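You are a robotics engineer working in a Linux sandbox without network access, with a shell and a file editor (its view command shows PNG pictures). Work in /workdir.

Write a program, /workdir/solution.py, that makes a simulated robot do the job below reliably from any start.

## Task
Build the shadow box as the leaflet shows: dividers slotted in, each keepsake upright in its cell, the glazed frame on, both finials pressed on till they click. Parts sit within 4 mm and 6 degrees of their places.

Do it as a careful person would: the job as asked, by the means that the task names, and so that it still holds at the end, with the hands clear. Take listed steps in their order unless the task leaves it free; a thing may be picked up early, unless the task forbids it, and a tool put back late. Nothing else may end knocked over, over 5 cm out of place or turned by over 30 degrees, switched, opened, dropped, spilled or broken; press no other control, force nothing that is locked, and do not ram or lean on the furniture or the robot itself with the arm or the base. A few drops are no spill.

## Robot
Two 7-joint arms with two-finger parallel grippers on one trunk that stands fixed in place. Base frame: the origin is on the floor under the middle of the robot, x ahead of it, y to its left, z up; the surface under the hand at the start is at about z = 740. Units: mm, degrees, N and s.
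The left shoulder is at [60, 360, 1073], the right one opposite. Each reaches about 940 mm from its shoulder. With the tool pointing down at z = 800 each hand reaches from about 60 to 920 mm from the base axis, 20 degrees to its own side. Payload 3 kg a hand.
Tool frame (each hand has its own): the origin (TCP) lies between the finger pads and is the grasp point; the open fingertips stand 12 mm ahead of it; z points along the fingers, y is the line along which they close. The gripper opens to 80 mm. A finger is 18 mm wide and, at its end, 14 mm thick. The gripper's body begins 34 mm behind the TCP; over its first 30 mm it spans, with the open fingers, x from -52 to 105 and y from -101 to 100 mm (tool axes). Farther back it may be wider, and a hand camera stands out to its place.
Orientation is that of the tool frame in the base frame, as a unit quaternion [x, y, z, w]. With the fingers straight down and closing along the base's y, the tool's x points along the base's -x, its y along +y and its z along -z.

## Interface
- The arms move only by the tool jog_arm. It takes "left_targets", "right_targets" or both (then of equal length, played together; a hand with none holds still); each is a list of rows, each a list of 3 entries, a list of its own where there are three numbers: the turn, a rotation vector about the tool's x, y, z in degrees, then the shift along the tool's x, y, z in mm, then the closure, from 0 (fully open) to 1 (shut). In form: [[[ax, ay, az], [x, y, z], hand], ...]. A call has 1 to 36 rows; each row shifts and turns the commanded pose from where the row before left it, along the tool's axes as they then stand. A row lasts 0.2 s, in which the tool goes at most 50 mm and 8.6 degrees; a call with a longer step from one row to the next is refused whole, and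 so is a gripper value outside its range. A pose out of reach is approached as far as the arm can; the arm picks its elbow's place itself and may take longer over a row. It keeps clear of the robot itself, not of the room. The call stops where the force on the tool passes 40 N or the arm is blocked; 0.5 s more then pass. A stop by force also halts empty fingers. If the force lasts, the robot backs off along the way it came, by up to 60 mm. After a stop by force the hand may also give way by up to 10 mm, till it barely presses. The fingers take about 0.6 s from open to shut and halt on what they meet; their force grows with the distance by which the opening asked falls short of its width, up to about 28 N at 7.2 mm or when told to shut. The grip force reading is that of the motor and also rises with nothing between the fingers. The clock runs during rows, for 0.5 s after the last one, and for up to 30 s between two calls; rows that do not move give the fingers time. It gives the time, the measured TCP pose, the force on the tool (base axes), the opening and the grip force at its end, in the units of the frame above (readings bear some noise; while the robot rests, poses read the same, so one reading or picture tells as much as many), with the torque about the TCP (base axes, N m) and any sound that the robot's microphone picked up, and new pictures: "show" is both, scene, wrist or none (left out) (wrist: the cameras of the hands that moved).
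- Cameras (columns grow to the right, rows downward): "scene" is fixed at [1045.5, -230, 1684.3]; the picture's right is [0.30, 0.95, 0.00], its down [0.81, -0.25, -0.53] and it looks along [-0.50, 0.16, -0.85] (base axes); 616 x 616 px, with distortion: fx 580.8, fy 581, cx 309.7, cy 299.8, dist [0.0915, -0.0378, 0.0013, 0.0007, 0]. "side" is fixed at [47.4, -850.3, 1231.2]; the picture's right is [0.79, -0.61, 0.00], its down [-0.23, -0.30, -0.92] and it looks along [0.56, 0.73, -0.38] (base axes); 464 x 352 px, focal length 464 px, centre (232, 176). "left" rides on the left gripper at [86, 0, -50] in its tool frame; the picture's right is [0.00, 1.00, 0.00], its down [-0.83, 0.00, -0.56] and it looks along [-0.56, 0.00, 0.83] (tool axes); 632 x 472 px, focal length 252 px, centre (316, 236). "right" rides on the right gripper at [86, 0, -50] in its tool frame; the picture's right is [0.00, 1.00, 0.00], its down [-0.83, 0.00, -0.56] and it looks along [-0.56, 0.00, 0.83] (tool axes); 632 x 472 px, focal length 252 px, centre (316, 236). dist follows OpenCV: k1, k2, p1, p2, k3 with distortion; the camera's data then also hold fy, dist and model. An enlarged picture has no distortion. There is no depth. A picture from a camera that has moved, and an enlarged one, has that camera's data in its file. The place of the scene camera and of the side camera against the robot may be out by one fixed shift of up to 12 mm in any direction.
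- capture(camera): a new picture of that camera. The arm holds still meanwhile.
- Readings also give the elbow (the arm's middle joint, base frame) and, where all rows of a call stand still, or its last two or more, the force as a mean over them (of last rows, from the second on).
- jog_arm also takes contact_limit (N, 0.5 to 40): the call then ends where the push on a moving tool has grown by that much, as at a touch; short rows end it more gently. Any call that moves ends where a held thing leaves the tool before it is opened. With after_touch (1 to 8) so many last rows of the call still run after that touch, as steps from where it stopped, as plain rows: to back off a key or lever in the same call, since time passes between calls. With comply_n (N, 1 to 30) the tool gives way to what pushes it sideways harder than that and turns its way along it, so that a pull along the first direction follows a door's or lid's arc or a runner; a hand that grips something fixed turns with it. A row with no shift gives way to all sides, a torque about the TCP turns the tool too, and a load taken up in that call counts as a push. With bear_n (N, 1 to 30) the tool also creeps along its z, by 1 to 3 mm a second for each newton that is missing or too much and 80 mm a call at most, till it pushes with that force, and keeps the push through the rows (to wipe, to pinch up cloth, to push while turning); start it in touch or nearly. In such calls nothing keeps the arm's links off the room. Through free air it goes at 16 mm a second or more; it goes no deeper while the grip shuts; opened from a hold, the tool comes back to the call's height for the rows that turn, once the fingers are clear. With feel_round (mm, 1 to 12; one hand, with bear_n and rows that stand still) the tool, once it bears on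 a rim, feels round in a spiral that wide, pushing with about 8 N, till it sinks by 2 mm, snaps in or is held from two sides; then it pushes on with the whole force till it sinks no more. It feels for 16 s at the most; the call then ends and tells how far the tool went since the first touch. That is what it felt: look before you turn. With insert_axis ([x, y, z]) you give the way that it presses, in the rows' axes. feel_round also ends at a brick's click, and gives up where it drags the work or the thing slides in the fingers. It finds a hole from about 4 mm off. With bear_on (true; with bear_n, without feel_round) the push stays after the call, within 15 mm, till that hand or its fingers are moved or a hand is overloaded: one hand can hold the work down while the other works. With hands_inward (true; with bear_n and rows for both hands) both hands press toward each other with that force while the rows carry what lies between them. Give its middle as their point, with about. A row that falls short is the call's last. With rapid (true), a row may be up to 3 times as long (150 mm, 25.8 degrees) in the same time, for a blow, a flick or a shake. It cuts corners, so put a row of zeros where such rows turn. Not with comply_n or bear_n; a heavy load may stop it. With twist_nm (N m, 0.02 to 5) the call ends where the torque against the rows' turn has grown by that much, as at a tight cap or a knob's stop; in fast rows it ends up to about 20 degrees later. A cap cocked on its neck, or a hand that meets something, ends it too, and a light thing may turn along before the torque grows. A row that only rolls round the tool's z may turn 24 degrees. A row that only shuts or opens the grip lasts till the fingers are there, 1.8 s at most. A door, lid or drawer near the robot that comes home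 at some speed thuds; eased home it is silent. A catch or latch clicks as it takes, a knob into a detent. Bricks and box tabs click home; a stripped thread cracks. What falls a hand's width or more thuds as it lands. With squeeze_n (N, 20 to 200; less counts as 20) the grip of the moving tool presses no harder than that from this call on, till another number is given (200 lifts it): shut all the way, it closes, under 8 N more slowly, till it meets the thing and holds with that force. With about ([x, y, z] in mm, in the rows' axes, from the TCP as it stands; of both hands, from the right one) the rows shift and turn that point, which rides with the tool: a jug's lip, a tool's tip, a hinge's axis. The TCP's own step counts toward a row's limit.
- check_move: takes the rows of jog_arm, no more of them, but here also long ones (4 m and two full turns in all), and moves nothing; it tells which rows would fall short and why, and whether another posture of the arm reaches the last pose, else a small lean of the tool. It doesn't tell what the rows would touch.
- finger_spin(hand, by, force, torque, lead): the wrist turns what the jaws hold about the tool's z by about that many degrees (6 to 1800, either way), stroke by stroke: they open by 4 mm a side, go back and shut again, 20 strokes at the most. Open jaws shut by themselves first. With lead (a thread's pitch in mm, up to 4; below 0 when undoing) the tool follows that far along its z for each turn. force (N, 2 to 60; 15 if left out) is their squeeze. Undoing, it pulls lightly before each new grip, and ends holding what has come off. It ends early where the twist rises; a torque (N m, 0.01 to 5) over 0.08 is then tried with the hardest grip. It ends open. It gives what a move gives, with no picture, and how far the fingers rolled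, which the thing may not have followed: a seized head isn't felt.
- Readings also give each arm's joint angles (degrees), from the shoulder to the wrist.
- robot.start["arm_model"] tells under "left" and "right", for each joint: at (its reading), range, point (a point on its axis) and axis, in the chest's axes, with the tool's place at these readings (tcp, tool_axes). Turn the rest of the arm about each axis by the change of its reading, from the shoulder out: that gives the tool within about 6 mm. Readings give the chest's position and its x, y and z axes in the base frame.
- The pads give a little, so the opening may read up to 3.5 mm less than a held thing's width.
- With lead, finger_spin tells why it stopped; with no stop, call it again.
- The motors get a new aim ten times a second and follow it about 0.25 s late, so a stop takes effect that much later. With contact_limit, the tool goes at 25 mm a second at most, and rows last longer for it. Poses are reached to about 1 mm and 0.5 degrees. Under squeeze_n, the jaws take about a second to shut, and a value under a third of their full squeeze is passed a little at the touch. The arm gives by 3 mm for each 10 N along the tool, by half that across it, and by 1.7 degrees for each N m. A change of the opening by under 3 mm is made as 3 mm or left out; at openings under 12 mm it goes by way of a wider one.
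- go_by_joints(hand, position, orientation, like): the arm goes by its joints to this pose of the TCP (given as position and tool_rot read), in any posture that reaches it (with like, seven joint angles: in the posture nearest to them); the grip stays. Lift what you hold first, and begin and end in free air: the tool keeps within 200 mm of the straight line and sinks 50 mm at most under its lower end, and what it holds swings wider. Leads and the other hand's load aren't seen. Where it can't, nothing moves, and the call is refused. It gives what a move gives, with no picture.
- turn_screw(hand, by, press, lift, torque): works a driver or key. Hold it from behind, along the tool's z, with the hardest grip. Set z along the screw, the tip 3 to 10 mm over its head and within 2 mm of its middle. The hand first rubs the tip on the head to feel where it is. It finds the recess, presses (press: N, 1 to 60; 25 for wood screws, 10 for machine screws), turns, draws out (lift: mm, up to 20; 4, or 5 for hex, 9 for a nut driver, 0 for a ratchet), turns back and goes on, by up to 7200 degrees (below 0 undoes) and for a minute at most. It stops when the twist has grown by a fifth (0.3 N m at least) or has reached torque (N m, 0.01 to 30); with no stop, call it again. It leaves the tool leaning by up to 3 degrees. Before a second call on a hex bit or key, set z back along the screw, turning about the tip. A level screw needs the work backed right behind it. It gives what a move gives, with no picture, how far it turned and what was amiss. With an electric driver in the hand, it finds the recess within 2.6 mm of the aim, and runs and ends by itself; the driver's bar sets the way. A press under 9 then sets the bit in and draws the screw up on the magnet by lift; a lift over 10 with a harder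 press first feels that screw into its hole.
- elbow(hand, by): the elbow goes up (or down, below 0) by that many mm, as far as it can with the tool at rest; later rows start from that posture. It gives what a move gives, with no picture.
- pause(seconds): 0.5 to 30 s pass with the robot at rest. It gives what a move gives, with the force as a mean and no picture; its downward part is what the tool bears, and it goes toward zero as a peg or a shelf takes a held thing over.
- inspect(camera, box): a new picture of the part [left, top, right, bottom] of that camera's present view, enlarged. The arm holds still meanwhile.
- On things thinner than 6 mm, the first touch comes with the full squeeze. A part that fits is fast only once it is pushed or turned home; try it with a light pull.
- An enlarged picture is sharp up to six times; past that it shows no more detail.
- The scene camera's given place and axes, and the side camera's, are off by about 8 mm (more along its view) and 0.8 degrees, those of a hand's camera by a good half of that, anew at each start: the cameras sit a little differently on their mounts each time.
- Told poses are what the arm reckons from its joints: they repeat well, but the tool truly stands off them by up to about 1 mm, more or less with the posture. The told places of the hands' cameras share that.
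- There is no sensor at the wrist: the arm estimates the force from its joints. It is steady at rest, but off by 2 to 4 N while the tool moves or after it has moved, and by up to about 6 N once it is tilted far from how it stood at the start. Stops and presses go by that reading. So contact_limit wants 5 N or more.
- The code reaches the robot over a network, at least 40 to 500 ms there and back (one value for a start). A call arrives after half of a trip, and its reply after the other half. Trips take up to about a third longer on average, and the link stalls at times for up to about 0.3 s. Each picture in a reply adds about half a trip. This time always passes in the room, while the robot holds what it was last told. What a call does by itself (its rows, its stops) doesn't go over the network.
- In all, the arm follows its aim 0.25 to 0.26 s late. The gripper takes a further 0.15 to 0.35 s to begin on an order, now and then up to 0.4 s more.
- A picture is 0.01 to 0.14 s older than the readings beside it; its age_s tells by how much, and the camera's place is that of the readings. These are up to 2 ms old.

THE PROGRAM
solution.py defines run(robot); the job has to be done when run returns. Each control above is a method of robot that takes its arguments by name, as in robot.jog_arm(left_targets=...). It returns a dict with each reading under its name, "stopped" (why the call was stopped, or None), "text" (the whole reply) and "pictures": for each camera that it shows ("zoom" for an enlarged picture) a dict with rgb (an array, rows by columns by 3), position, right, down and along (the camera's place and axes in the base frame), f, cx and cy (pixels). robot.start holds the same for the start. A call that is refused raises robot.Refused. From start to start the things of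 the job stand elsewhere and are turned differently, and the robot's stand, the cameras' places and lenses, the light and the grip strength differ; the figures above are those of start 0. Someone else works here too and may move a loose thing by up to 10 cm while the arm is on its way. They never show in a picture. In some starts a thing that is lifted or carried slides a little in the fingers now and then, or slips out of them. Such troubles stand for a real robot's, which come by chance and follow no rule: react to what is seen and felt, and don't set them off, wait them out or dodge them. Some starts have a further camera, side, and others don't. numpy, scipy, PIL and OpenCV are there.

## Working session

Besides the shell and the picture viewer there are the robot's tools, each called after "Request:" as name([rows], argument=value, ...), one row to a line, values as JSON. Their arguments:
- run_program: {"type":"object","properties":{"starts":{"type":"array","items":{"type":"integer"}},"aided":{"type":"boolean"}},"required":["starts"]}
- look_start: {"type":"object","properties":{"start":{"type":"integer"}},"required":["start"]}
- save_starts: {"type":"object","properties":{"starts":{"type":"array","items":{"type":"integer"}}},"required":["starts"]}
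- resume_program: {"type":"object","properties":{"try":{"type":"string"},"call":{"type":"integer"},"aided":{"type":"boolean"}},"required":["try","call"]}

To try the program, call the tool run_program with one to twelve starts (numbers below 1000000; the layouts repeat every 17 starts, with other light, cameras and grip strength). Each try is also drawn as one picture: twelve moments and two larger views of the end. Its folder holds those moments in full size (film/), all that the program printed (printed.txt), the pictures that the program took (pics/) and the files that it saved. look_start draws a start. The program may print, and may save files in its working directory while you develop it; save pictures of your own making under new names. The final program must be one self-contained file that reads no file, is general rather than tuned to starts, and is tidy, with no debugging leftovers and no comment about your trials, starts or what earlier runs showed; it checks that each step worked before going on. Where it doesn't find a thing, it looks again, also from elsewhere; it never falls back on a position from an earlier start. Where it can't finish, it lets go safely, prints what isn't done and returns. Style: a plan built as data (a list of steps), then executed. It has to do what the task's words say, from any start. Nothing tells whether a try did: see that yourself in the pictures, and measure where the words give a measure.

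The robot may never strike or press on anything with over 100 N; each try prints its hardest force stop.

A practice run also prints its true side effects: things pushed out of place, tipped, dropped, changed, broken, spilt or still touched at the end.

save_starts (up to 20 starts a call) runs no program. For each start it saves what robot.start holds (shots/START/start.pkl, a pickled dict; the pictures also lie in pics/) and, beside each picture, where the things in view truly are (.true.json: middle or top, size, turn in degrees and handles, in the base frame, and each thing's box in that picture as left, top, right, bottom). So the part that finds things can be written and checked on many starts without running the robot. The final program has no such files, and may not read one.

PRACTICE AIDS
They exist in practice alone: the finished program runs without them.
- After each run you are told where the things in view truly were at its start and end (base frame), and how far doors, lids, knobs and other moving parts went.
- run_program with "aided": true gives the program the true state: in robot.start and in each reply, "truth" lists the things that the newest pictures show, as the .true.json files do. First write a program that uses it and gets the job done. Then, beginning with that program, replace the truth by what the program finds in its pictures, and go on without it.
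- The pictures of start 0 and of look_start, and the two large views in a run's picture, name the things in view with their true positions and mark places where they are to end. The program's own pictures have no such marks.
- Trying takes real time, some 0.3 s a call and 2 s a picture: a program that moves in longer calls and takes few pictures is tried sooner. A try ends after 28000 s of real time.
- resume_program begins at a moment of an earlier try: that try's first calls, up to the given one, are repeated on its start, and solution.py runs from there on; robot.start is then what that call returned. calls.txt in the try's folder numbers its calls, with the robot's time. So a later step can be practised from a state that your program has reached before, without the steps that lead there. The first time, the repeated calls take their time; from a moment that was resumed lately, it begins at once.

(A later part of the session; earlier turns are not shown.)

```bash
cd /workdir; cat src/p8_looking.py
```

```text
# ---------------------------------------------------------------- moving about and looking


def stance(ahead, aside, up, lean, yaw=0):
    """Where the tool stands to look at something, relative to that."""
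    return Pose.level(0, 0, 0, yaw) @ Pose((ahead, aside, up), pointing_down(0, lean))


OVERVIEW = [stance(70, 0, 200, -15)]
WIDE_STANCES = [stance(70, aside, 200, -15) for aside in (-70, 70)]
ROUND_STANCES = [stance(0, 75, 100, 0), stance(35, 0, 120, -15), stance(0, -75, 100, 0)]
SIDE_STANCES = [stance(-40, 0, 75, 12, yaw) for yaw in (-75, 75)]
BOX_STANCES = [stance(35, 75, 165, -15), stance(35, -75, 165, -15)]
ASTRAY_STANCES = [stance(35, 100, 150, -15), stance(70, 0, 165, -15), stance(35, -100, 150, -15)]
CALIBRATION = [(-28, 0, 195, 0, -45), (25, 0, 190, -15, 0), (-70, 0, 175, 18, 0), (-8, 0, 182, 0, 60),
               (-15, 0, 200, 0, 125)]


class Surveyor:
    """Moves the hands over the table and keeps the scene up to date from what they see."""

    def __init__(self, robot):
        self.arms = [Arm(robot, 'left'), Arm(robot, 'right')]
        self.scene, self.active = Scene(), None

    # ------------------------------------------------------------ travel

    def aloft(self, arm, pose):
        """The pose raised, if need be, till the hand and what it holds clear all that stands."""
        outline = [pose(hand_outline(arm.width))]
        held = arm.load and arm.load.thing
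        if held:
            outline.append((pose @ arm.load.pose)(held.kind.points))
        highest = self.scene.obstacles(held)[:, 2].max(initial=MAT_Z + 53)
        return pose.shifted(Z * max(0, highest + 9 - np.vstack(outline)[:, 2].min()))

    def way(self, arm, goal, start=None):
        """Up, across and down; a hand that tips far does so at the height of the higher end."""
        ends = [self.aloft(arm, pose) for pose in (start or arm.aim, goal)]
        if angle_between(*(end.R[:, 2] for end in ends)) > 40:
            ends = [end.at_height(max(end.p[2] for end in ends)) for end in ends]
        return [*ends, goal]

    def go(self, arm, *way, **options):
        """A move that is to meet nothing."""
        if stop := arm.move(*way, **options):
            raise Setback(stop)

    def stops(self, arm, goal):
        """Where to halt on the way. Far out, where a wall may be, the hand doesn't turn much,
        and a long way outward is broken: either would swing the elbow out."""
        start, end, _ = self.way(arm, goal)
        out = [max(0, pose.p[1] * arm.side - 280) for pose in (start, end)]
        if max(out) > 70 and np.linalg.norm(arm.attitude(end) - arm.attitude(start)) > 55:
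            return [pose.shifted(-Y * arm.side * far) for pose, far in zip((start, end), out)]
        outward = (end.p - start.p)[1] * arm.side
        if outward > 200 and end.p[1] * arm.side > 200:
            return [end.shifted((start.p - end.p) * 90 / outward)]
        return []

    def unwind(self, arm):
        """A wound-up arm goes back to a plain posture, high over the table and only with both hands empty."""
        if arm.wound_up and not any(one.load for one in self.arms):
            here = self.aloft(arm, arm.aim)
            inward = Pose((here.p[0], 150 * arm.side, here.p[2]), here.R)
            for retreat in (here, inward, Pose((520, *inward.p[1:]), here.R)):
                if not arm.move(self.aloft(arm, arm.aim), retreat, retreat.at_height(980)):
                    break
            if arm.measured.p[2] > 920:
                arm.unwind()

    def cross(self, arm, goal, **options):
        """Go to the goal over all that stands."""
        self.unwind(arm)
        arm.raise_elbow()
        for stop in self.stops(arm, goal):
            self.go(arm, *self.way(arm, stop), **options)
            arm.raise_elbow()
        self.go(arm, *self.way(arm, goal), **options)

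    def park(self, arm):
        rest = Pose((590, 410 * arm.side, 950), pointing_down())
        if np.linalg.norm(arm.aim.p - rest.p) > 20:
            self.cross(arm, rest)

    def make_way_for(self, arm):
        self.active = arm
        for other in self.arms:
            if other is not arm:
                self.park(other)
        self.unwind(arm)

    def travel(self, arm, goal, **options):
        self.make_way_for(arm)
        self.cross(arm, goal, rest=3, **options)
        if np.linalg.norm(arm.measured.p - goal.p) > 6:
            arm.aim = arm.measured
            raise Setback(f'the {arm.name} hand fell short')

    # ------------------------------------------------------------ looking

    def vantages(self, arm, target, stances, yaw=0):
        """The stances round the target that the arm can take, tipped toward or from it as need be."""
        axis = unit(np.cross(Z, target - arm.shoulder))
        obstacles = self.scene.obstacles()
        poses = []
        for one in stances:
            tipped = (Pose(target, turn(axis * tip) @ turn(Z * yaw)) @ one for tip in (0, -8, 8, -16, 16, -24, 24))
            poses += itertools.islice((pose for pose in tipped if arm.reaches(pose) and
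                                       self.scene.room(pose, OPEN, obstacles) > 15), 1)
        return poses

    def views(self, arm, poses, points=None):
        views = []
        for pose in poses:
            arm.width = OPEN
            self.travel(arm, pose)
            views.append(arm.look(points))
        return views

    def views_of(self, target, stances, yaws=(0,), points=None, arms=None):
        """Views of the target from as many of the stances as one hand can take."""
        arms = sorted(arms or self.arms, key=lambda arm: -arm.side * target[1] - 220 * (arm is self.active))
        choices = [(arm, self.vantages(arm, target, stances, yaw)) for arm in arms for yaw in yaws]
        for arm, poses in sorted(choices, key=lambda choice: -len(choice[1])):
            self.make_way_for(arm)
            if poses and arm.can_follow([self.aloft(arm, arm.aim), *poses]):
                return self.views(arm, poses, points)
        return []

    def sweep(self, shift=0):
        """Views of the whole mat and its surroundings."""
        spots = [(side * (across + shift), along + shift) for side in SIDES
                 for across, along in ((380, 110), (380, -70), (120, -70), (120, 110))]
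        return [view for spot in spots for view in self.views_of(self.scene.mat((*spot, 8)), OVERVIEW)]

    def chart(self, views, masks):
        """A map of the mat and the table beside it."""
        extent = self.scene.mat(corners((-570, 570), (-180, 210), (0,)))
        return Map(views, extent.min(0), extent.max(0), 2, masks)

    # ------------------------------------------------------------ first bearings

    def get_bearings(self):
        """A poor calibration is done over; if it stays poor, it is as good as that arm allows."""
        for shift, least_quality in ((0, 0.65), (70, 0.6), (-50, 0.5)):
            try:
                views = self.find_mat(shift)
                self.find_case(views, least_quality)
                self.scene.mat = fit_edges(MAT, self.scene.mat, views, 14)[0]
                self.find_parts(self.sweep() + views)
                return
            except Setback as setback:
                reason = setback
        raise reason

    def find_mat(self, shift):
        """Find the mat, and take its grey for each camera's white balance."""
        views = []
        for arm in self.arms:
            poses = [Pose((460 + shift, y * arm.side, 1020), pointing_down(0, -15)) for y in (340, 110)]
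            views += self.views(arm, poses)
        score, mat = Map(views, (200, -650), (950, 650), 5).seek_box(MAT, TABLE_Z, range(84, 97, 3))[0]
        if score < 0.3:
            raise Setback('the mat was not found')
        points = mat(corners(range(-400, 401, 8), range(-150, 151, 8), (MAT.height,)))
        for arm in self.arms:
            colours = np.vstack([view.sample(view.raw * view.clear_of()[..., None], view.project(points))
                                 for view in views if view.arm is arm])
            arm.white_balance = 1 / np.nanmedian(colours / (colours.mean(1, keepdims=True) + 1e-3), 0)
        self.scene.mat = mat
        return views

    def find_case(self, views, least_quality):
        """Find the case, calibrate both cameras on it, and tell by its ring which way it faces."""
        case = fit_edges(CASE, self.chart(views, []).seek_box(CASE, MAT_Z)[0][1], views, 36)[0]
        close_views = []
        for arm in reversed(self.arms):
            stances = [stance(*numbers, -arm.side * yaw) for *numbers, yaw in CALIBRATION]
            own = self.views(arm, self.vantages(arm, case(CASE.middle), stances), case(CASE.hull * 1.25))
            guesses = [case @ Pose.level(0, 0, 0, yaw) for yaw in (0, 90)]
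            case, quality, arm.mount, arm.zeros = best_fit(calibrate(arm, guess, own) for guess in guesses)
            if quality < least_quality or len(own) < 4:
                arm.mount, arm.zeros = Pose(), np.zeros(7)
                raise Setback(f'the {arm.name} camera did not make out the case')
            close_views += own
        ends = [case @ symmetry for symmetry in CASE.turns]
        gold = []
        for end in ends:
            ring = end(RING + CIRCLE[:13] * 8.5)
            gold.append(max(np.nan_to_num(view.sample(GOLD.match(view.colours(250)), view.project(ring))).mean()
                            for view in close_views))
        if abs(gold[0] - gold[1]) < 0.15:
            raise Setback('the ring of the case was not found')
        self.scene.case.pose = ends[np.argmax(gold)].at_height(MAT_Z)

    def find_parts(self, views):
        scene = self.scene
        for kinds in ([FRAME], [LONG_DIVIDER, SHORT_DIVIDER]):
            chart = self.chart(views, scene.masks())
            for part in scene.parts:
                if part.kind in kinds:
                    self.assign(part, chart)
        dividers = [part.pose for part in scene.known() if isinstance(part.kind, Divider)]
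        if dividers:
            scene.rack.pose = Pose(np.mean([pose.p for pose in dividers], 0), dividers[0].R).at_height(MAT_Z)
        chart = self.chart(views, scene.masks())
        for part in scene.parts:
            if isinstance(part.kind, Round):
                self.assign(part, chart)

    def assign(self, thing, chart, avoid=()):
        """Put the thing at the likeliest place on the map that is not spoken for."""
        kind = thing.kind
        if isinstance(kind, Round):
            candidates = chart.seek_round(kind, self.scene.ground(chart.at(0)))
        elif thing is self.scene.landmark:      # it is nearly square, and a shove turns it but little
            candidates = chart.seek_box(kind, thing.pose.p[2], thing.pose.yaw + np.arange(-42, 43, 3))
        elif thing.astray:
            candidates = chart.seek_fallen(kind)
        else:
            candidates = chart.seek_box(kind, RACK_Z if isinstance(kind, Divider) else MAT_Z)
        taken = [other.middle for other in self.scene.known(thing)
                 if other.kind in (kind, WATCH, REEL, NEST) and not self.scene.under_glass(other)]
        for score, pose in candidates:
            if score > 0.12 and all(np.linalg.norm((pose(kind.middle) - spot)[:2]) > 16 for spot in (*taken, *avoid)):
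                thing.pose = pose
                return True
        return False

    # ------------------------------------------------------------ one thing

    def examine(self, thing, first_yaw=0):
        """Fix the thing's pose from close by; if it is not where it was, look ever farther round."""
        scene, last, empty = self.scene, thing.pose, []
        if last and self.look_closely(thing, first_yaw):
            return
        thing.astray = True
        for search, yaw in enumerate((40, 0, 80, 40)):
            if last and search == 0:
                views = self.views_of(last(thing.kind.middle), WIDE_STANCES)
            else:
                views = self.sweep(20 * (search - 2))
            masks = [] if thing.kind in (CASE, FRAME) else scene.masks(thing, look_inside=search % 2)
            for _ in range(3 if search else 2):
                if views and self.assign(thing, self.chart(views, masks), empty):
                    if self.look_closely(thing, yaw):
                        return
                    empty.append(thing.middle)
                    thing.pose = last
            if search == 0:
                empty.clear()
        raise Setback(f'the {thing.kind.name} was not found')

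    def look_closely(self, thing, yaw, arms=None):
        kind = thing.kind
        if isinstance(kind, Round):
            loose_finial = kind is FINIAL and thing.middle[2] < MAT_Z + 40
            stances = ROUND_STANCES + SIDE_STANCES if loose_finial else ROUND_STANCES
            views = self.views_of(thing.middle, stances, (yaw, -yaw), thing.middle + SPHERE * 38)
        else:
            yaws, stances = (yaw, yaw + 45, yaw - 45), BOX_STANCES
            if isinstance(kind, Divider):
                yaws = sorted((wrapped(thing.pose.yaw + flip) for flip in (0, 180)), key=abs)
                stances = ASTRAY_STANCES if thing.astray else stances
            surroundings = thing.pose(kind.hull + (15 + 20 * thing.astray) * np.sign(kind.hull - kind.middle))
            views = self.views_of(thing.middle, stances, yaws, surroundings, arms)
        if len(views) < 2:
            return False
        if isinstance(kind, Round):
            pose = self.fit_round(thing, views)
            if pose and pose.tilt > 9 and stances is ROUND_STANCES:
                middle = pose(kind.middle)
                views += self.views_of(middle, SIDE_STANCES, (yaw, -yaw), middle + SPHERE * 38, [views[0].arm])
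                pose = self.fit_round(thing, views)
        elif thing is self.scene.landmark:
            pose = self.fit_box(thing, thing.pose, views)
        else:
            pose = not thing.astray and self.fit_box(thing, thing.pose, views) or self.fit_fallen(thing, views)
        if pose is None:
            return False
        thing.views = views
        self.scene.update(thing, pose)
        return True

    def patches(self, thing, views, reach):
        return [Patch(view, thing.kind, thing.pose, reach, self.scene.hiding(thing, view.camera.p))
                for view in views]

    def shift_of(self, thing, views):
        """The shift of a round thing from its pose in these views; a long one if they don't show it."""
        patches, fits = self.patches(thing, views, 7), []
        for guess in (climb(patches, thing.pose, (3, 3, 0, 0, 0)), thing.pose):
            for patch in patches:
                patch.learn(guess, 1.5)
            pose = climb(patches, guess, (1, 1, 0, 0, 0))
            if max(patch.likeness(pose) for patch in patches) < 0.8:
                break
            fits.append((pose.p - thing.pose.p, evidence(patches, pose)))
        return best_fit(fits)[0] if fits else 50 * Z

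    def fit_round(self, thing, views):
        kind = thing.kind

        def leaning(near):
            return filter(None, (self.scene.astride(kind, near, shift) for shift in range(-16, 17, 2)))

        patches = self.patches(thing, views, 12)
        pose = fit_round(patches, thing.pose, 12, leaning)
        if kind is FINIAL or thing.astray:
            settled = self.settle(kind, patches, pose)
            if kind is FINIAL or evidence(patches, settled) > 0.96 * evidence(patches, pose):
                pose = settled
        if kind is REEL and pose.tilt > 90:     # both its ends look alike
            pose = kind.lying(pose(kind.middle), -pose.R[:, 2])
        if np.median([patch.likeness(pose) for patch in patches]) < 1.2 or not self.scene.could_rest(thing, pose):
            return None
        if pose.tilt < 45 and (tipped := self.scene.astride(kind, pose)):
            tipped = climb(patches, tipped, (1, 1, 0, 0, 0))
            tipped = climb(patches, self.scene.astride(kind, tipped) or tipped, (0.5, 0.5, 0, 0, 0))
            if evidence(patches, tipped) > (1 if kind is FINIAL else 0.92) * evidence(patches, pose):
                return tipped
        if pose.tilt < 9:
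            pose = climb(patches, kind.lying(pose(kind.middle), Z), (0.5, 0.5, 0.5, 0, 0))
        return kind.lying(pose(kind.middle), pose.R[:, 2])

    def settle(self, kind, patches, pose):
        """The likeliest way to rest on the ground here; a plain shape or a shadow can mislead a free fit."""
        middle = pose(kind.middle)
        grounds = np.unique(self.scene.ground(middle + CIRCLE * 4).round())
        levels = [z for z in grounds if -7 < middle[2] - kind.middle[2] - z < (7 if kind is FINIAL else 11)]
        guesses = [kind.lying(middle, turn(axis * tilt) @ Z) for tilt in kind.rests
                   for axis in (CIRCLE[::2] if tilt % 180 else [X])]
        if levels:
            guesses = [guess.shifted(Z * (z - guess(kind.points)[:, 2].min())) for guess in guesses for z in levels]
        fits = (climb(patches, guess, (1, 1, 0 if levels else 1, 0, 0)) for guess in guesses)
        best = max(fits, key=lambda fit: evidence(patches, fit))
        return climb(patches, best, (0.5, 0.5, 0, 8 * (45 < best.tilt < 170), 0))

    def fit_fallen(self, thing, views):
        """A box that has gone astray is found by its colour; unless it has toppled, its edges then tell more."""
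        patches = self.patches(thing, views, 30)
        pose = fit_fallen(patches, thing.pose)
        likeness = np.median([patch.likeness(pose) for patch in patches])
        if likeness > 0.6 and (thing.kind is FRAME or pose.tilt < 15):
            return self.fit_box(thing, pose, views) or (pose if likeness > 1.2 else None)
        return pose if likeness > 1.2 else None

    def fit_box(self, thing, start, views):
        """A box is taken to lie level at its usual height unless the views clearly tell otherwise."""
        kind = thing.kind
        level = Pose.level(*start.p[:2], self.scene.rest_height(kind, start), start.yaw)
        near, far = (fit_edges(kind, level, views, reach, guides=self.scene.guides(thing)) for reach in (9, 36))
        pose, quality = far if far[1] > near[1] + 0.05 else near
        if thing is not self.scene.landmark:
            leeway = (20, 20, 5, 2 if kind is FRAME else 0.01, 4, 10)
            free, free_quality = best_fit(fit_edges(kind, guess, views, 14, leeway) for guess in (start, pose))
            rise = (free(kind.hull) - pose(kind.hull))[:, 2]
            lowest, highest = (-5, 2.5) if kind is FRAME else (-8, 8)
            if (rise.min() < lowest or rise.max() > highest) and free_quality > quality:
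                pose, quality = free, free_quality
        convincing = rough_agreement(kind, pose, views) > 0.7 if kind is CASE else quality > 0.4
        return pose if convincing else None
```

```bash
cd /workdir; cat src/p9_build.py
```

```text
# ---------------------------------------------------------------- building

ATTEMPTS = 12   # moves and checks that one step may take
AMENDMENTS = 4  # times that keepsakes are put right again
TOUCH = 7       # N at which a hand that feels its way stops
GIVE = 1.8      # by how much arm and pads yield before a thing slides


class Builder(Surveyor):
    """Carries out the steps. Each action moves the work on by one stage and tells if it is done."""

    def __init__(self, robot):
        super().__init__(robot)
        self.todo, self.amendments = list(PLAN), 0

    def build(self):
        self.get_bearings()
        while self.todo:
            self.carry_out(self.todo[0])
            done = self.todo.pop(0)
            if any(step.action == 'lay_on' for step in (done, *self.todo[:1])):
                self.amend()

    def carry_out(self, step):
        scene = self.scene
        goal = (scene.case.pose @ step.place).p
        free = [part for part in scene.parts if part.kind is step.kind and not part.place]
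        thing = min(free, key=lambda part: np.linalg.norm(part.middle - goal) if part.pose else np.inf)
        reason, setbacks = 'it did not come to rest in its place', 0
        for attempt in range(ATTEMPTS):
            try:
                if attempt and not self.covered():
                    self.examine(scene.landmark)
                self.examine(thing, 40 * (setbacks % 3))
                if getattr(self, step.action)(thing, step.place):
                    if step in PLAN:
                        thing.pose, thing.place = scene.case.pose @ step.place, step.place
                    return
            except Setback as setback:
                reason, setbacks = str(setback), setbacks + 1
                self.let_go()
                thing.astray = True
        raise Setback(reason)

    def amend(self):
        """Just before and after the frame goes on: add the steps that bring shifted keepsakes back."""
        scene, frame = self.scene, self.scene.frame
        self.examine(scene.landmark)
        cells = [(step, part) for step, part in zip(PLAN, scene.parts) if step.action == 'stand_in']
        shifts = np.array([self.shift_of(part, scene.landmark.views) for _, part in cells])
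        if frame.place:     # a small shift of them all is the frame's play on its pegs
            shifts -= np.clip(np.median(shifts, 0), -1.2, 1.2)
        strays = [(step, part) for (step, part), shift in zip(cells, shifts) if np.linalg.norm(shift) > 3
                  and not (self.look_closely(part, 0) and self.stands(part, step.place, 3))]
        if not strays or self.amendments == AMENDMENTS:
            return
        self.amendments += 1
        steps = [step for step, _ in strays]
        for _, part in strays:
            part.place = None
        if frame.place:
            frame.place, home = None, scene.case.pose.inverse @ frame.home
            steps = [Step('take_off', FRAME, *home.p.round(), home.yaw), *steps, PLAN[scene.parts.index(frame)]]
        self.todo[:0] = steps

    def covered(self):
        """Whether the case lies under a frame that is not yet known to be seated."""
        case, frame = self.scene.case, self.scene.frame
        return frame.pose and not frame.place and np.linalg.norm(frame.pose.p - case.pose.p) < 80

    # ------------------------------------------------------------ the leaflet's actions

    def slot_in(self, divider, place):
        """Being longer than the hollow, a divider stands on the floor only if it is in its slots."""
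        aside, above = self.misplacement(divider, place)
        if aside < 6 and above < 2.5:
            return True
        self.transfer(divider, place)
        return False

    def stand_in(self, keepsake, place):
        if self.stands(keepsake, place, 2.5):
            return True
        if self.stands(keepsake, place, 18) and not self.plan(keepsake, place):
            self.slide(keepsake, (self.scene.case.pose @ place).p)
        else:
            self.transfer(keepsake, place)
        return False

    def lay_on(self, frame, place):
        """Only with both pegs through its holes does the frame lie flat on the rim."""
        aside, above = self.misplacement(frame, place)
        if aside > 10 or above > 2.5:
            if self.covered() and frame.home:     # it may have shifted the case, which it now hides
                place = self.scene.case.pose.inverse @ frame.home
            self.transfer(frame, place)
            return False
        goal = self.scene.case.pose @ place
        frame.place = place
        self.scene.update(frame, Pose.level(*frame.pose.p[:2], goal.p[2], wrapped(frame.pose.yaw, goal.yaw, 180)))
        return True

    def take_off(self, frame, place):
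        if not self.covered():
            return True
        self.transfer(frame, place)
        return False

    def press_on(self, finial, place):
        aside, above = self.misplacement(finial, place)
        if aside > 6 or above > 4:
            self.transfer(finial, place)
            return False
        if not finial.clicked:
            finial.pose = Pose((self.scene.case.pose @ place).p)
            arm = self.touch(finial, Planner(self.scene, finial).presses(self.arms))
            clicks = arm.clicks
            for force in (20, 26, 30):
                if arm.clicks == clicks:
                    arm.move(arm.aim, rest=10, bear_n=force)
            self.back_off(arm)
            finial.clicked, finial.presses = arm.clicks > clicks, finial.presses + 1
        if not finial.clicked and finial.presses == 3:
            print('A finial is on its peg and pressed hard, but no click was heard.')
            return True
        return finial.clicked

    def stands(self, keepsake, place, tolerance):
        aside, above = self.misplacement(keepsake, place)
        return aside < tolerance and above < 3 and keepsake.pose.tilt < 12

    def misplacement(self, thing, place):
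        """By how much the thing is beside and above its place."""
        goal, kind = self.scene.case.pose @ place, thing.kind
        points = kind.hull if kind.solids else kind.middle[None]
        offsets = min(((thing.pose @ symmetry)(points) - goal(points) for symmetry in kind.turns),
                      key=np.linalg.norm)
        return np.linalg.norm(offsets[:, :2], axis=1).max(), np.abs(offsets[:, 2]).max()

    # ------------------------------------------------------------ from one place to another

    def feasible(self, transfer):
        """Whether the arms can follow the whole way."""
        arm = transfer.arm
        self.make_way_for(arm)
        way = [*self.way(arm, transfer.approach), transfer.pick, *self.way(arm, transfer.put, transfer.pick)]
        return arm.can_follow(way) and (not transfer.handed or self.feasible(transfer.handed))

    def choose(self, transfers):
        return next(filter(self.feasible, transfers[:30]), None)

    def plan(self, thing, place):
        """A transfer that takes the thing straight to its place, if there is one."""
        kind, planner = thing.kind, Planner(self.scene, thing)
        goals = [(0, self.scene.case.pose @ place @ symmetry) for symmetry in kind.turns]
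        if isinstance(kind, Box):
            return (self.choose(planner.best(self.arms, kind.grips, goals))
                    or self.choose(planner.relays(self.arms, goals)))
        if thing.pose.tilt < 45:
            return self.choose(planner.best(self.arms, kind.grips, goals, range(0, 28, 2)))
        return None

    def detours(self, thing, near):
        """Lists of transfers, the most useful first, that set the thing on the mat as nearly upright as can be."""
        kind, tilt, planner = thing.kind, thing.pose.tilt, Planner(self.scene, thing)
        if tilt < 45:
            yield planner.best(self.arms, kind.grips, planner.resting(near, [0]))
        if isinstance(kind, Round):
            if tilt > 125:
                yield planner.relays(self.arms, planner.resting(near, [0]))
            if tilt > 45:
                yield planner.best(self.arms, kind.turning_grips, planner.resting(thing.middle, range(-110, 111, 10)),
                                   range(0, 9, 2))
            yield planner.best(self.arms, planner.pinches(), planner.resting(thing.middle, [tilt]))

    def transfer(self, thing, place):
        """Bring the thing to its place, or else to a spot from where that can be done."""
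        case, transfer = self.scene.case, self.plan(thing, place)
        if not transfer:
            return self.set_aside(thing, (case.pose @ place).p * (1, 0.5, 1) - X * 150)
        arm = transfer.arm
        in_case = case.pose.inverse @ transfer.put @ transfer.grip.pose.inverse
        if not self.covered():
            # The same hand, turned the same way, shares its errors between looking and placing.
            self.look_closely(self.scene.landmark, arm.attitude(transfer.put)[3], [arm])
        self.pick_up(thing, transfer)
        self.carry(arm, case.pose @ in_case)
        if thing.kind is not FRAME:
            self.check_case(arm)
        clicks = arm.clicks
        self.set_down(arm, case.pose @ in_case, transfer.drop)
        thing.clicked = arm.clicks > clicks

    def set_aside(self, thing, near):
        transfer = next(filter(None, map(self.choose, self.detours(thing, near))), None)
        if not transfer:
            raise Setback(f'no hand can get at the {thing.kind.name}')
        goal = transfer.put @ transfer.grip.pose.inverse
        self.pick_up(thing, transfer)
        self.carry(transfer.arm, goal)
        self.set_down(transfer.arm, goal, transfer.drop)

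    # ------------------------------------------------------------ taking

    def align(self, arm, goal):
        """Go to the goal, and again till the arm also reads that it is there."""
        for _ in range(4):
            error = arm.measured.inverse @ goal
            if np.linalg.norm(error(SPHERE * 50) - SPHERE * 50, axis=1).max() < 0.6:
                break
            if arm.aim is goal:
                arm.aim = arm.measured
            self.go(arm, goal, rest=3)
        arm.aim = goal

    @staticmethod
    def feel(arm, goal):
        """Go gently to the goal or till a touch; gives how far off the goal still is."""
        arm.move(goal, pace=3, contact_limit=TOUCH)
        return np.linalg.norm(arm.measured.p - goal.p)

    @staticmethod
    def back_off(arm):
        arm.move(arm.aim.shifted(Z * 35), pace=10, rest=2)
        arm.aim = arm.measured

    def pick_up(self, thing, transfer):
        if transfer.handed:
            return self.take_over(thing, transfer)
        arm = transfer.arm
        arm.width = transfer.opening
        self.travel(arm, transfer.approach)
        self.align(arm, arm.aim)
        self.check_unmoved(thing, arm)
        self.seize(thing, transfer)
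        thing.home = thing.home or thing.pose
        self.go(arm, arm.aim.shifted(Z * 20), pace=8)

    def take_over(self, thing, transfer):
        """The other hand picks the thing up and holds it out; this one takes it from there."""
        giver, arm = transfer.handed.arm, transfer.arm
        self.pick_up(thing, transfer.handed)
        self.carry(giver, transfer.pick @ transfer.grip.pose.inverse)
        self.align(giver, giver.aim)
        arm.width = transfer.opening
        try:
            self.cross(arm, transfer.approach)
            self.align(arm, transfer.pick @ Pose(-Z * 35))
            self.seize(thing, transfer)
        except Setback:
            arm.move(transfer.approach)
            self.park(arm)
            raise
        arm.load.origin, giver.load = transfer.put, None
        giver.grip(transfer.handed.grip.width + 15)
        self.go(giver, giver.aim @ Pose(-Z * 90), pace=15)

    def seize(self, thing, transfer):
        """Feel the way to the pick and close the fingers."""
        arm, grip, name = transfer.arm, transfer.grip, thing.kind.name
        if all(self.feel(arm, transfer.pick) > 3.5 for _ in range(2)):
            raise Setback(f'the fingers met something on their way to the {name}')
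        arm.grip(0)
        if abs(arm.opening - grip.width) > min(10 if grip.improvised else 3.5, grip.width / 2):
            arm.grip(transfer.opening)
            raise Setback(f'the fingers missed the {name}')
        short = transfer.pick.inverse(arm.measured.p) * (1, 0, 1)
        arm.load = Load(thing, (grip.pose @ Pose(short)).inverse, arm.measured, arm.opening)

    def check_unmoved(self, thing, arm):
        """A last glance; it is left out where a closer look has just proved it wrong."""
        kind = thing.kind
        if thing.missed_at is not None and np.linalg.norm(thing.middle - thing.missed_at) < 2.5:
            return
        if isinstance(kind, Round):
            shift = self.shift_of(thing, [arm.look(thing.middle + SPHERE * 34)])
        elif thing.pose.tilt > 15:
            return
        else:
            pose, quality = fit_edges(kind, thing.pose, [arm.look()], 5, (2, 2, 0.01, 0.01, 0.01, 1))
            shift = pose.p - thing.pose.p if quality > 0.2 else np.inf
        if np.linalg.norm(shift) > 4:
            thing.missed_at = thing.middle
            raise Setback(f'the {kind.name} has been moved')

    # ------------------------------------------------------------ setting down

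    def carry(self, arm, goal):
        """Bring the held thing high over this pose."""
        self.travel(arm, self.aloft(arm, goal @ arm.load.pose.inverse), pace=30, spin=6)
        self.check_hold(arm)

    @staticmethod
    def check_hold(arm):
        if not arm.holds():
            raise Setback(f'the {arm.load.thing.kind.name} slipped')

    def check_case(self, arm):
        landmark = self.scene.landmark
        pose, quality = fit_edges(landmark.kind, landmark.pose, [arm.look()], 5, (2, 2, 1, 0.01, 0.01, 0.7),
                                  self.scene.guides(landmark))
        if quality < 0.2 or np.linalg.norm(pose.p - landmark.pose.p) > 4:
            raise Setback('the case has been moved')

    def set_down(self, arm, goal, drop):
        """Lower the held thing to this pose and let go."""
        thing = arm.load.thing
        seated = self.lower(arm, goal @ arm.load.pose.inverse, drop)
        self.check_hold(arm)
        if not seated:
            raise Setback(f'the {thing.kind.name} would not go down')
        self.release(arm, arm.opening + Planner.RELEASE)
        thing.pose = thing.pose.shifted(-Z * drop)

    def lower(self, arm, put, drop=0):
        """Lower the loaded hand to this pose, feeling for the way where it is stopped; tells if it got there."""
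        kind = arm.load.thing.kind
        slack = 12 if isinstance(kind, Round) and kind is not FINIAL else 5
        arm.move(self.aloft(arm, put))
        self.align(arm, put.shifted(Z * {FRAME: 22, FINIAL: 11}.get(kind, 31 - drop)))
        for height in kind.catches:
            self.sway_past(arm, put.shifted(Z * height), 1.6)
        for sway in (1.6, 2.8):
            if self.feel(arm, put.shifted(-Z)) < slack:
                return True
            self.sway_past(arm, put.at_height(arm.measured.p[2]), sway)
        return self.feel(arm, put.shifted(-Z)) < slack

    @staticmethod
    def sway_past(arm, pose, sway):
        """Sink slowly past this pose, swaying every way, so that edges find their slots and holes their pegs."""
        strokes = [pose.shifted(turn(Z * 150 * count) @ X * sway + Z * up)
                   for count, up in enumerate(np.linspace(2.5, -2.5, 31))]
        arm.move(pose.shifted(Z * 2.5), *strokes, pose.shifted(-Z * 2.5), pace=sway, contact_limit=12)

    def release(self, arm, opening):
        load, arm.load = arm.load, None
        load.thing.pose, load.thing.astray = arm.measured @ load.pose, False
        arm.grip(opening)
        self.back_off(arm)

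    def let_go(self):
        """Put back what a hand still holds, and lift the hands clear."""
        for arm in self.arms:
            if arm.holds():
                arm.move(*self.way(arm, arm.load.origin)[:2], pace=30)
                self.lower(arm, arm.load.origin)
                self.release(arm, arm.opening + 8)
            elif arm.load:
                lost = arm.measured @ arm.load.pose
                arm.load.thing.pose, arm.load = Pose.level(*lost.p[:2], MAT_Z, lost.yaw), None
            arm.move(self.aloft(arm, arm.aim))

    # ------------------------------------------------------------ with shut fingers

    def touch(self, thing, transfers):
        """Set shut fingers on the thing by one of these transfers; gives the arm."""
        transfer = self.choose(transfers)
        if not transfer:
            raise Setback(f'no hand can get at the {thing.kind.name}')
        arm = transfer.arm
        arm.width = 0
        self.travel(arm, transfer.put.shifted(Z * 6))
        self.align(arm, arm.aim)
        if not arm.move(arm.aim.shifted(-Z * 14), pace=1.5, contact_limit=5):
            raise Setback(f'the {thing.kind.name} was not felt')
        return arm

    def slide(self, thing, goal):
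        """Take a keepsake along the floor of its cell by pressing on it."""
        way, planner = (goal - thing.pose.p) * (1, 1, 0), Planner(self.scene, thing)
        arm = self.touch(thing, planner.nudges(self.arms, way)[:15] + planner.presses(self.arms))
        arm.move(arm.aim, arm.aim, arm.aim.shifted(way + unit(way) * GIVE), pace=1, rest=2, bear_n=6)
        thing.pose = Pose(goal)
        self.back_off(arm)


def run(robot):
    builder = Builder(robot)
    try:
        builder.build()
    except (Setback, robot.Refused) as trouble:
        print(f'Stopped: {trouble}. Not done:', '; '.join(map(str, builder.todo)))
    try:
        builder.let_go()
        for arm in builder.arms:
            builder.park(arm)
    except (Setback, robot.Refused) as trouble:
        print(f'The hands are not parked: {trouble}.')
```

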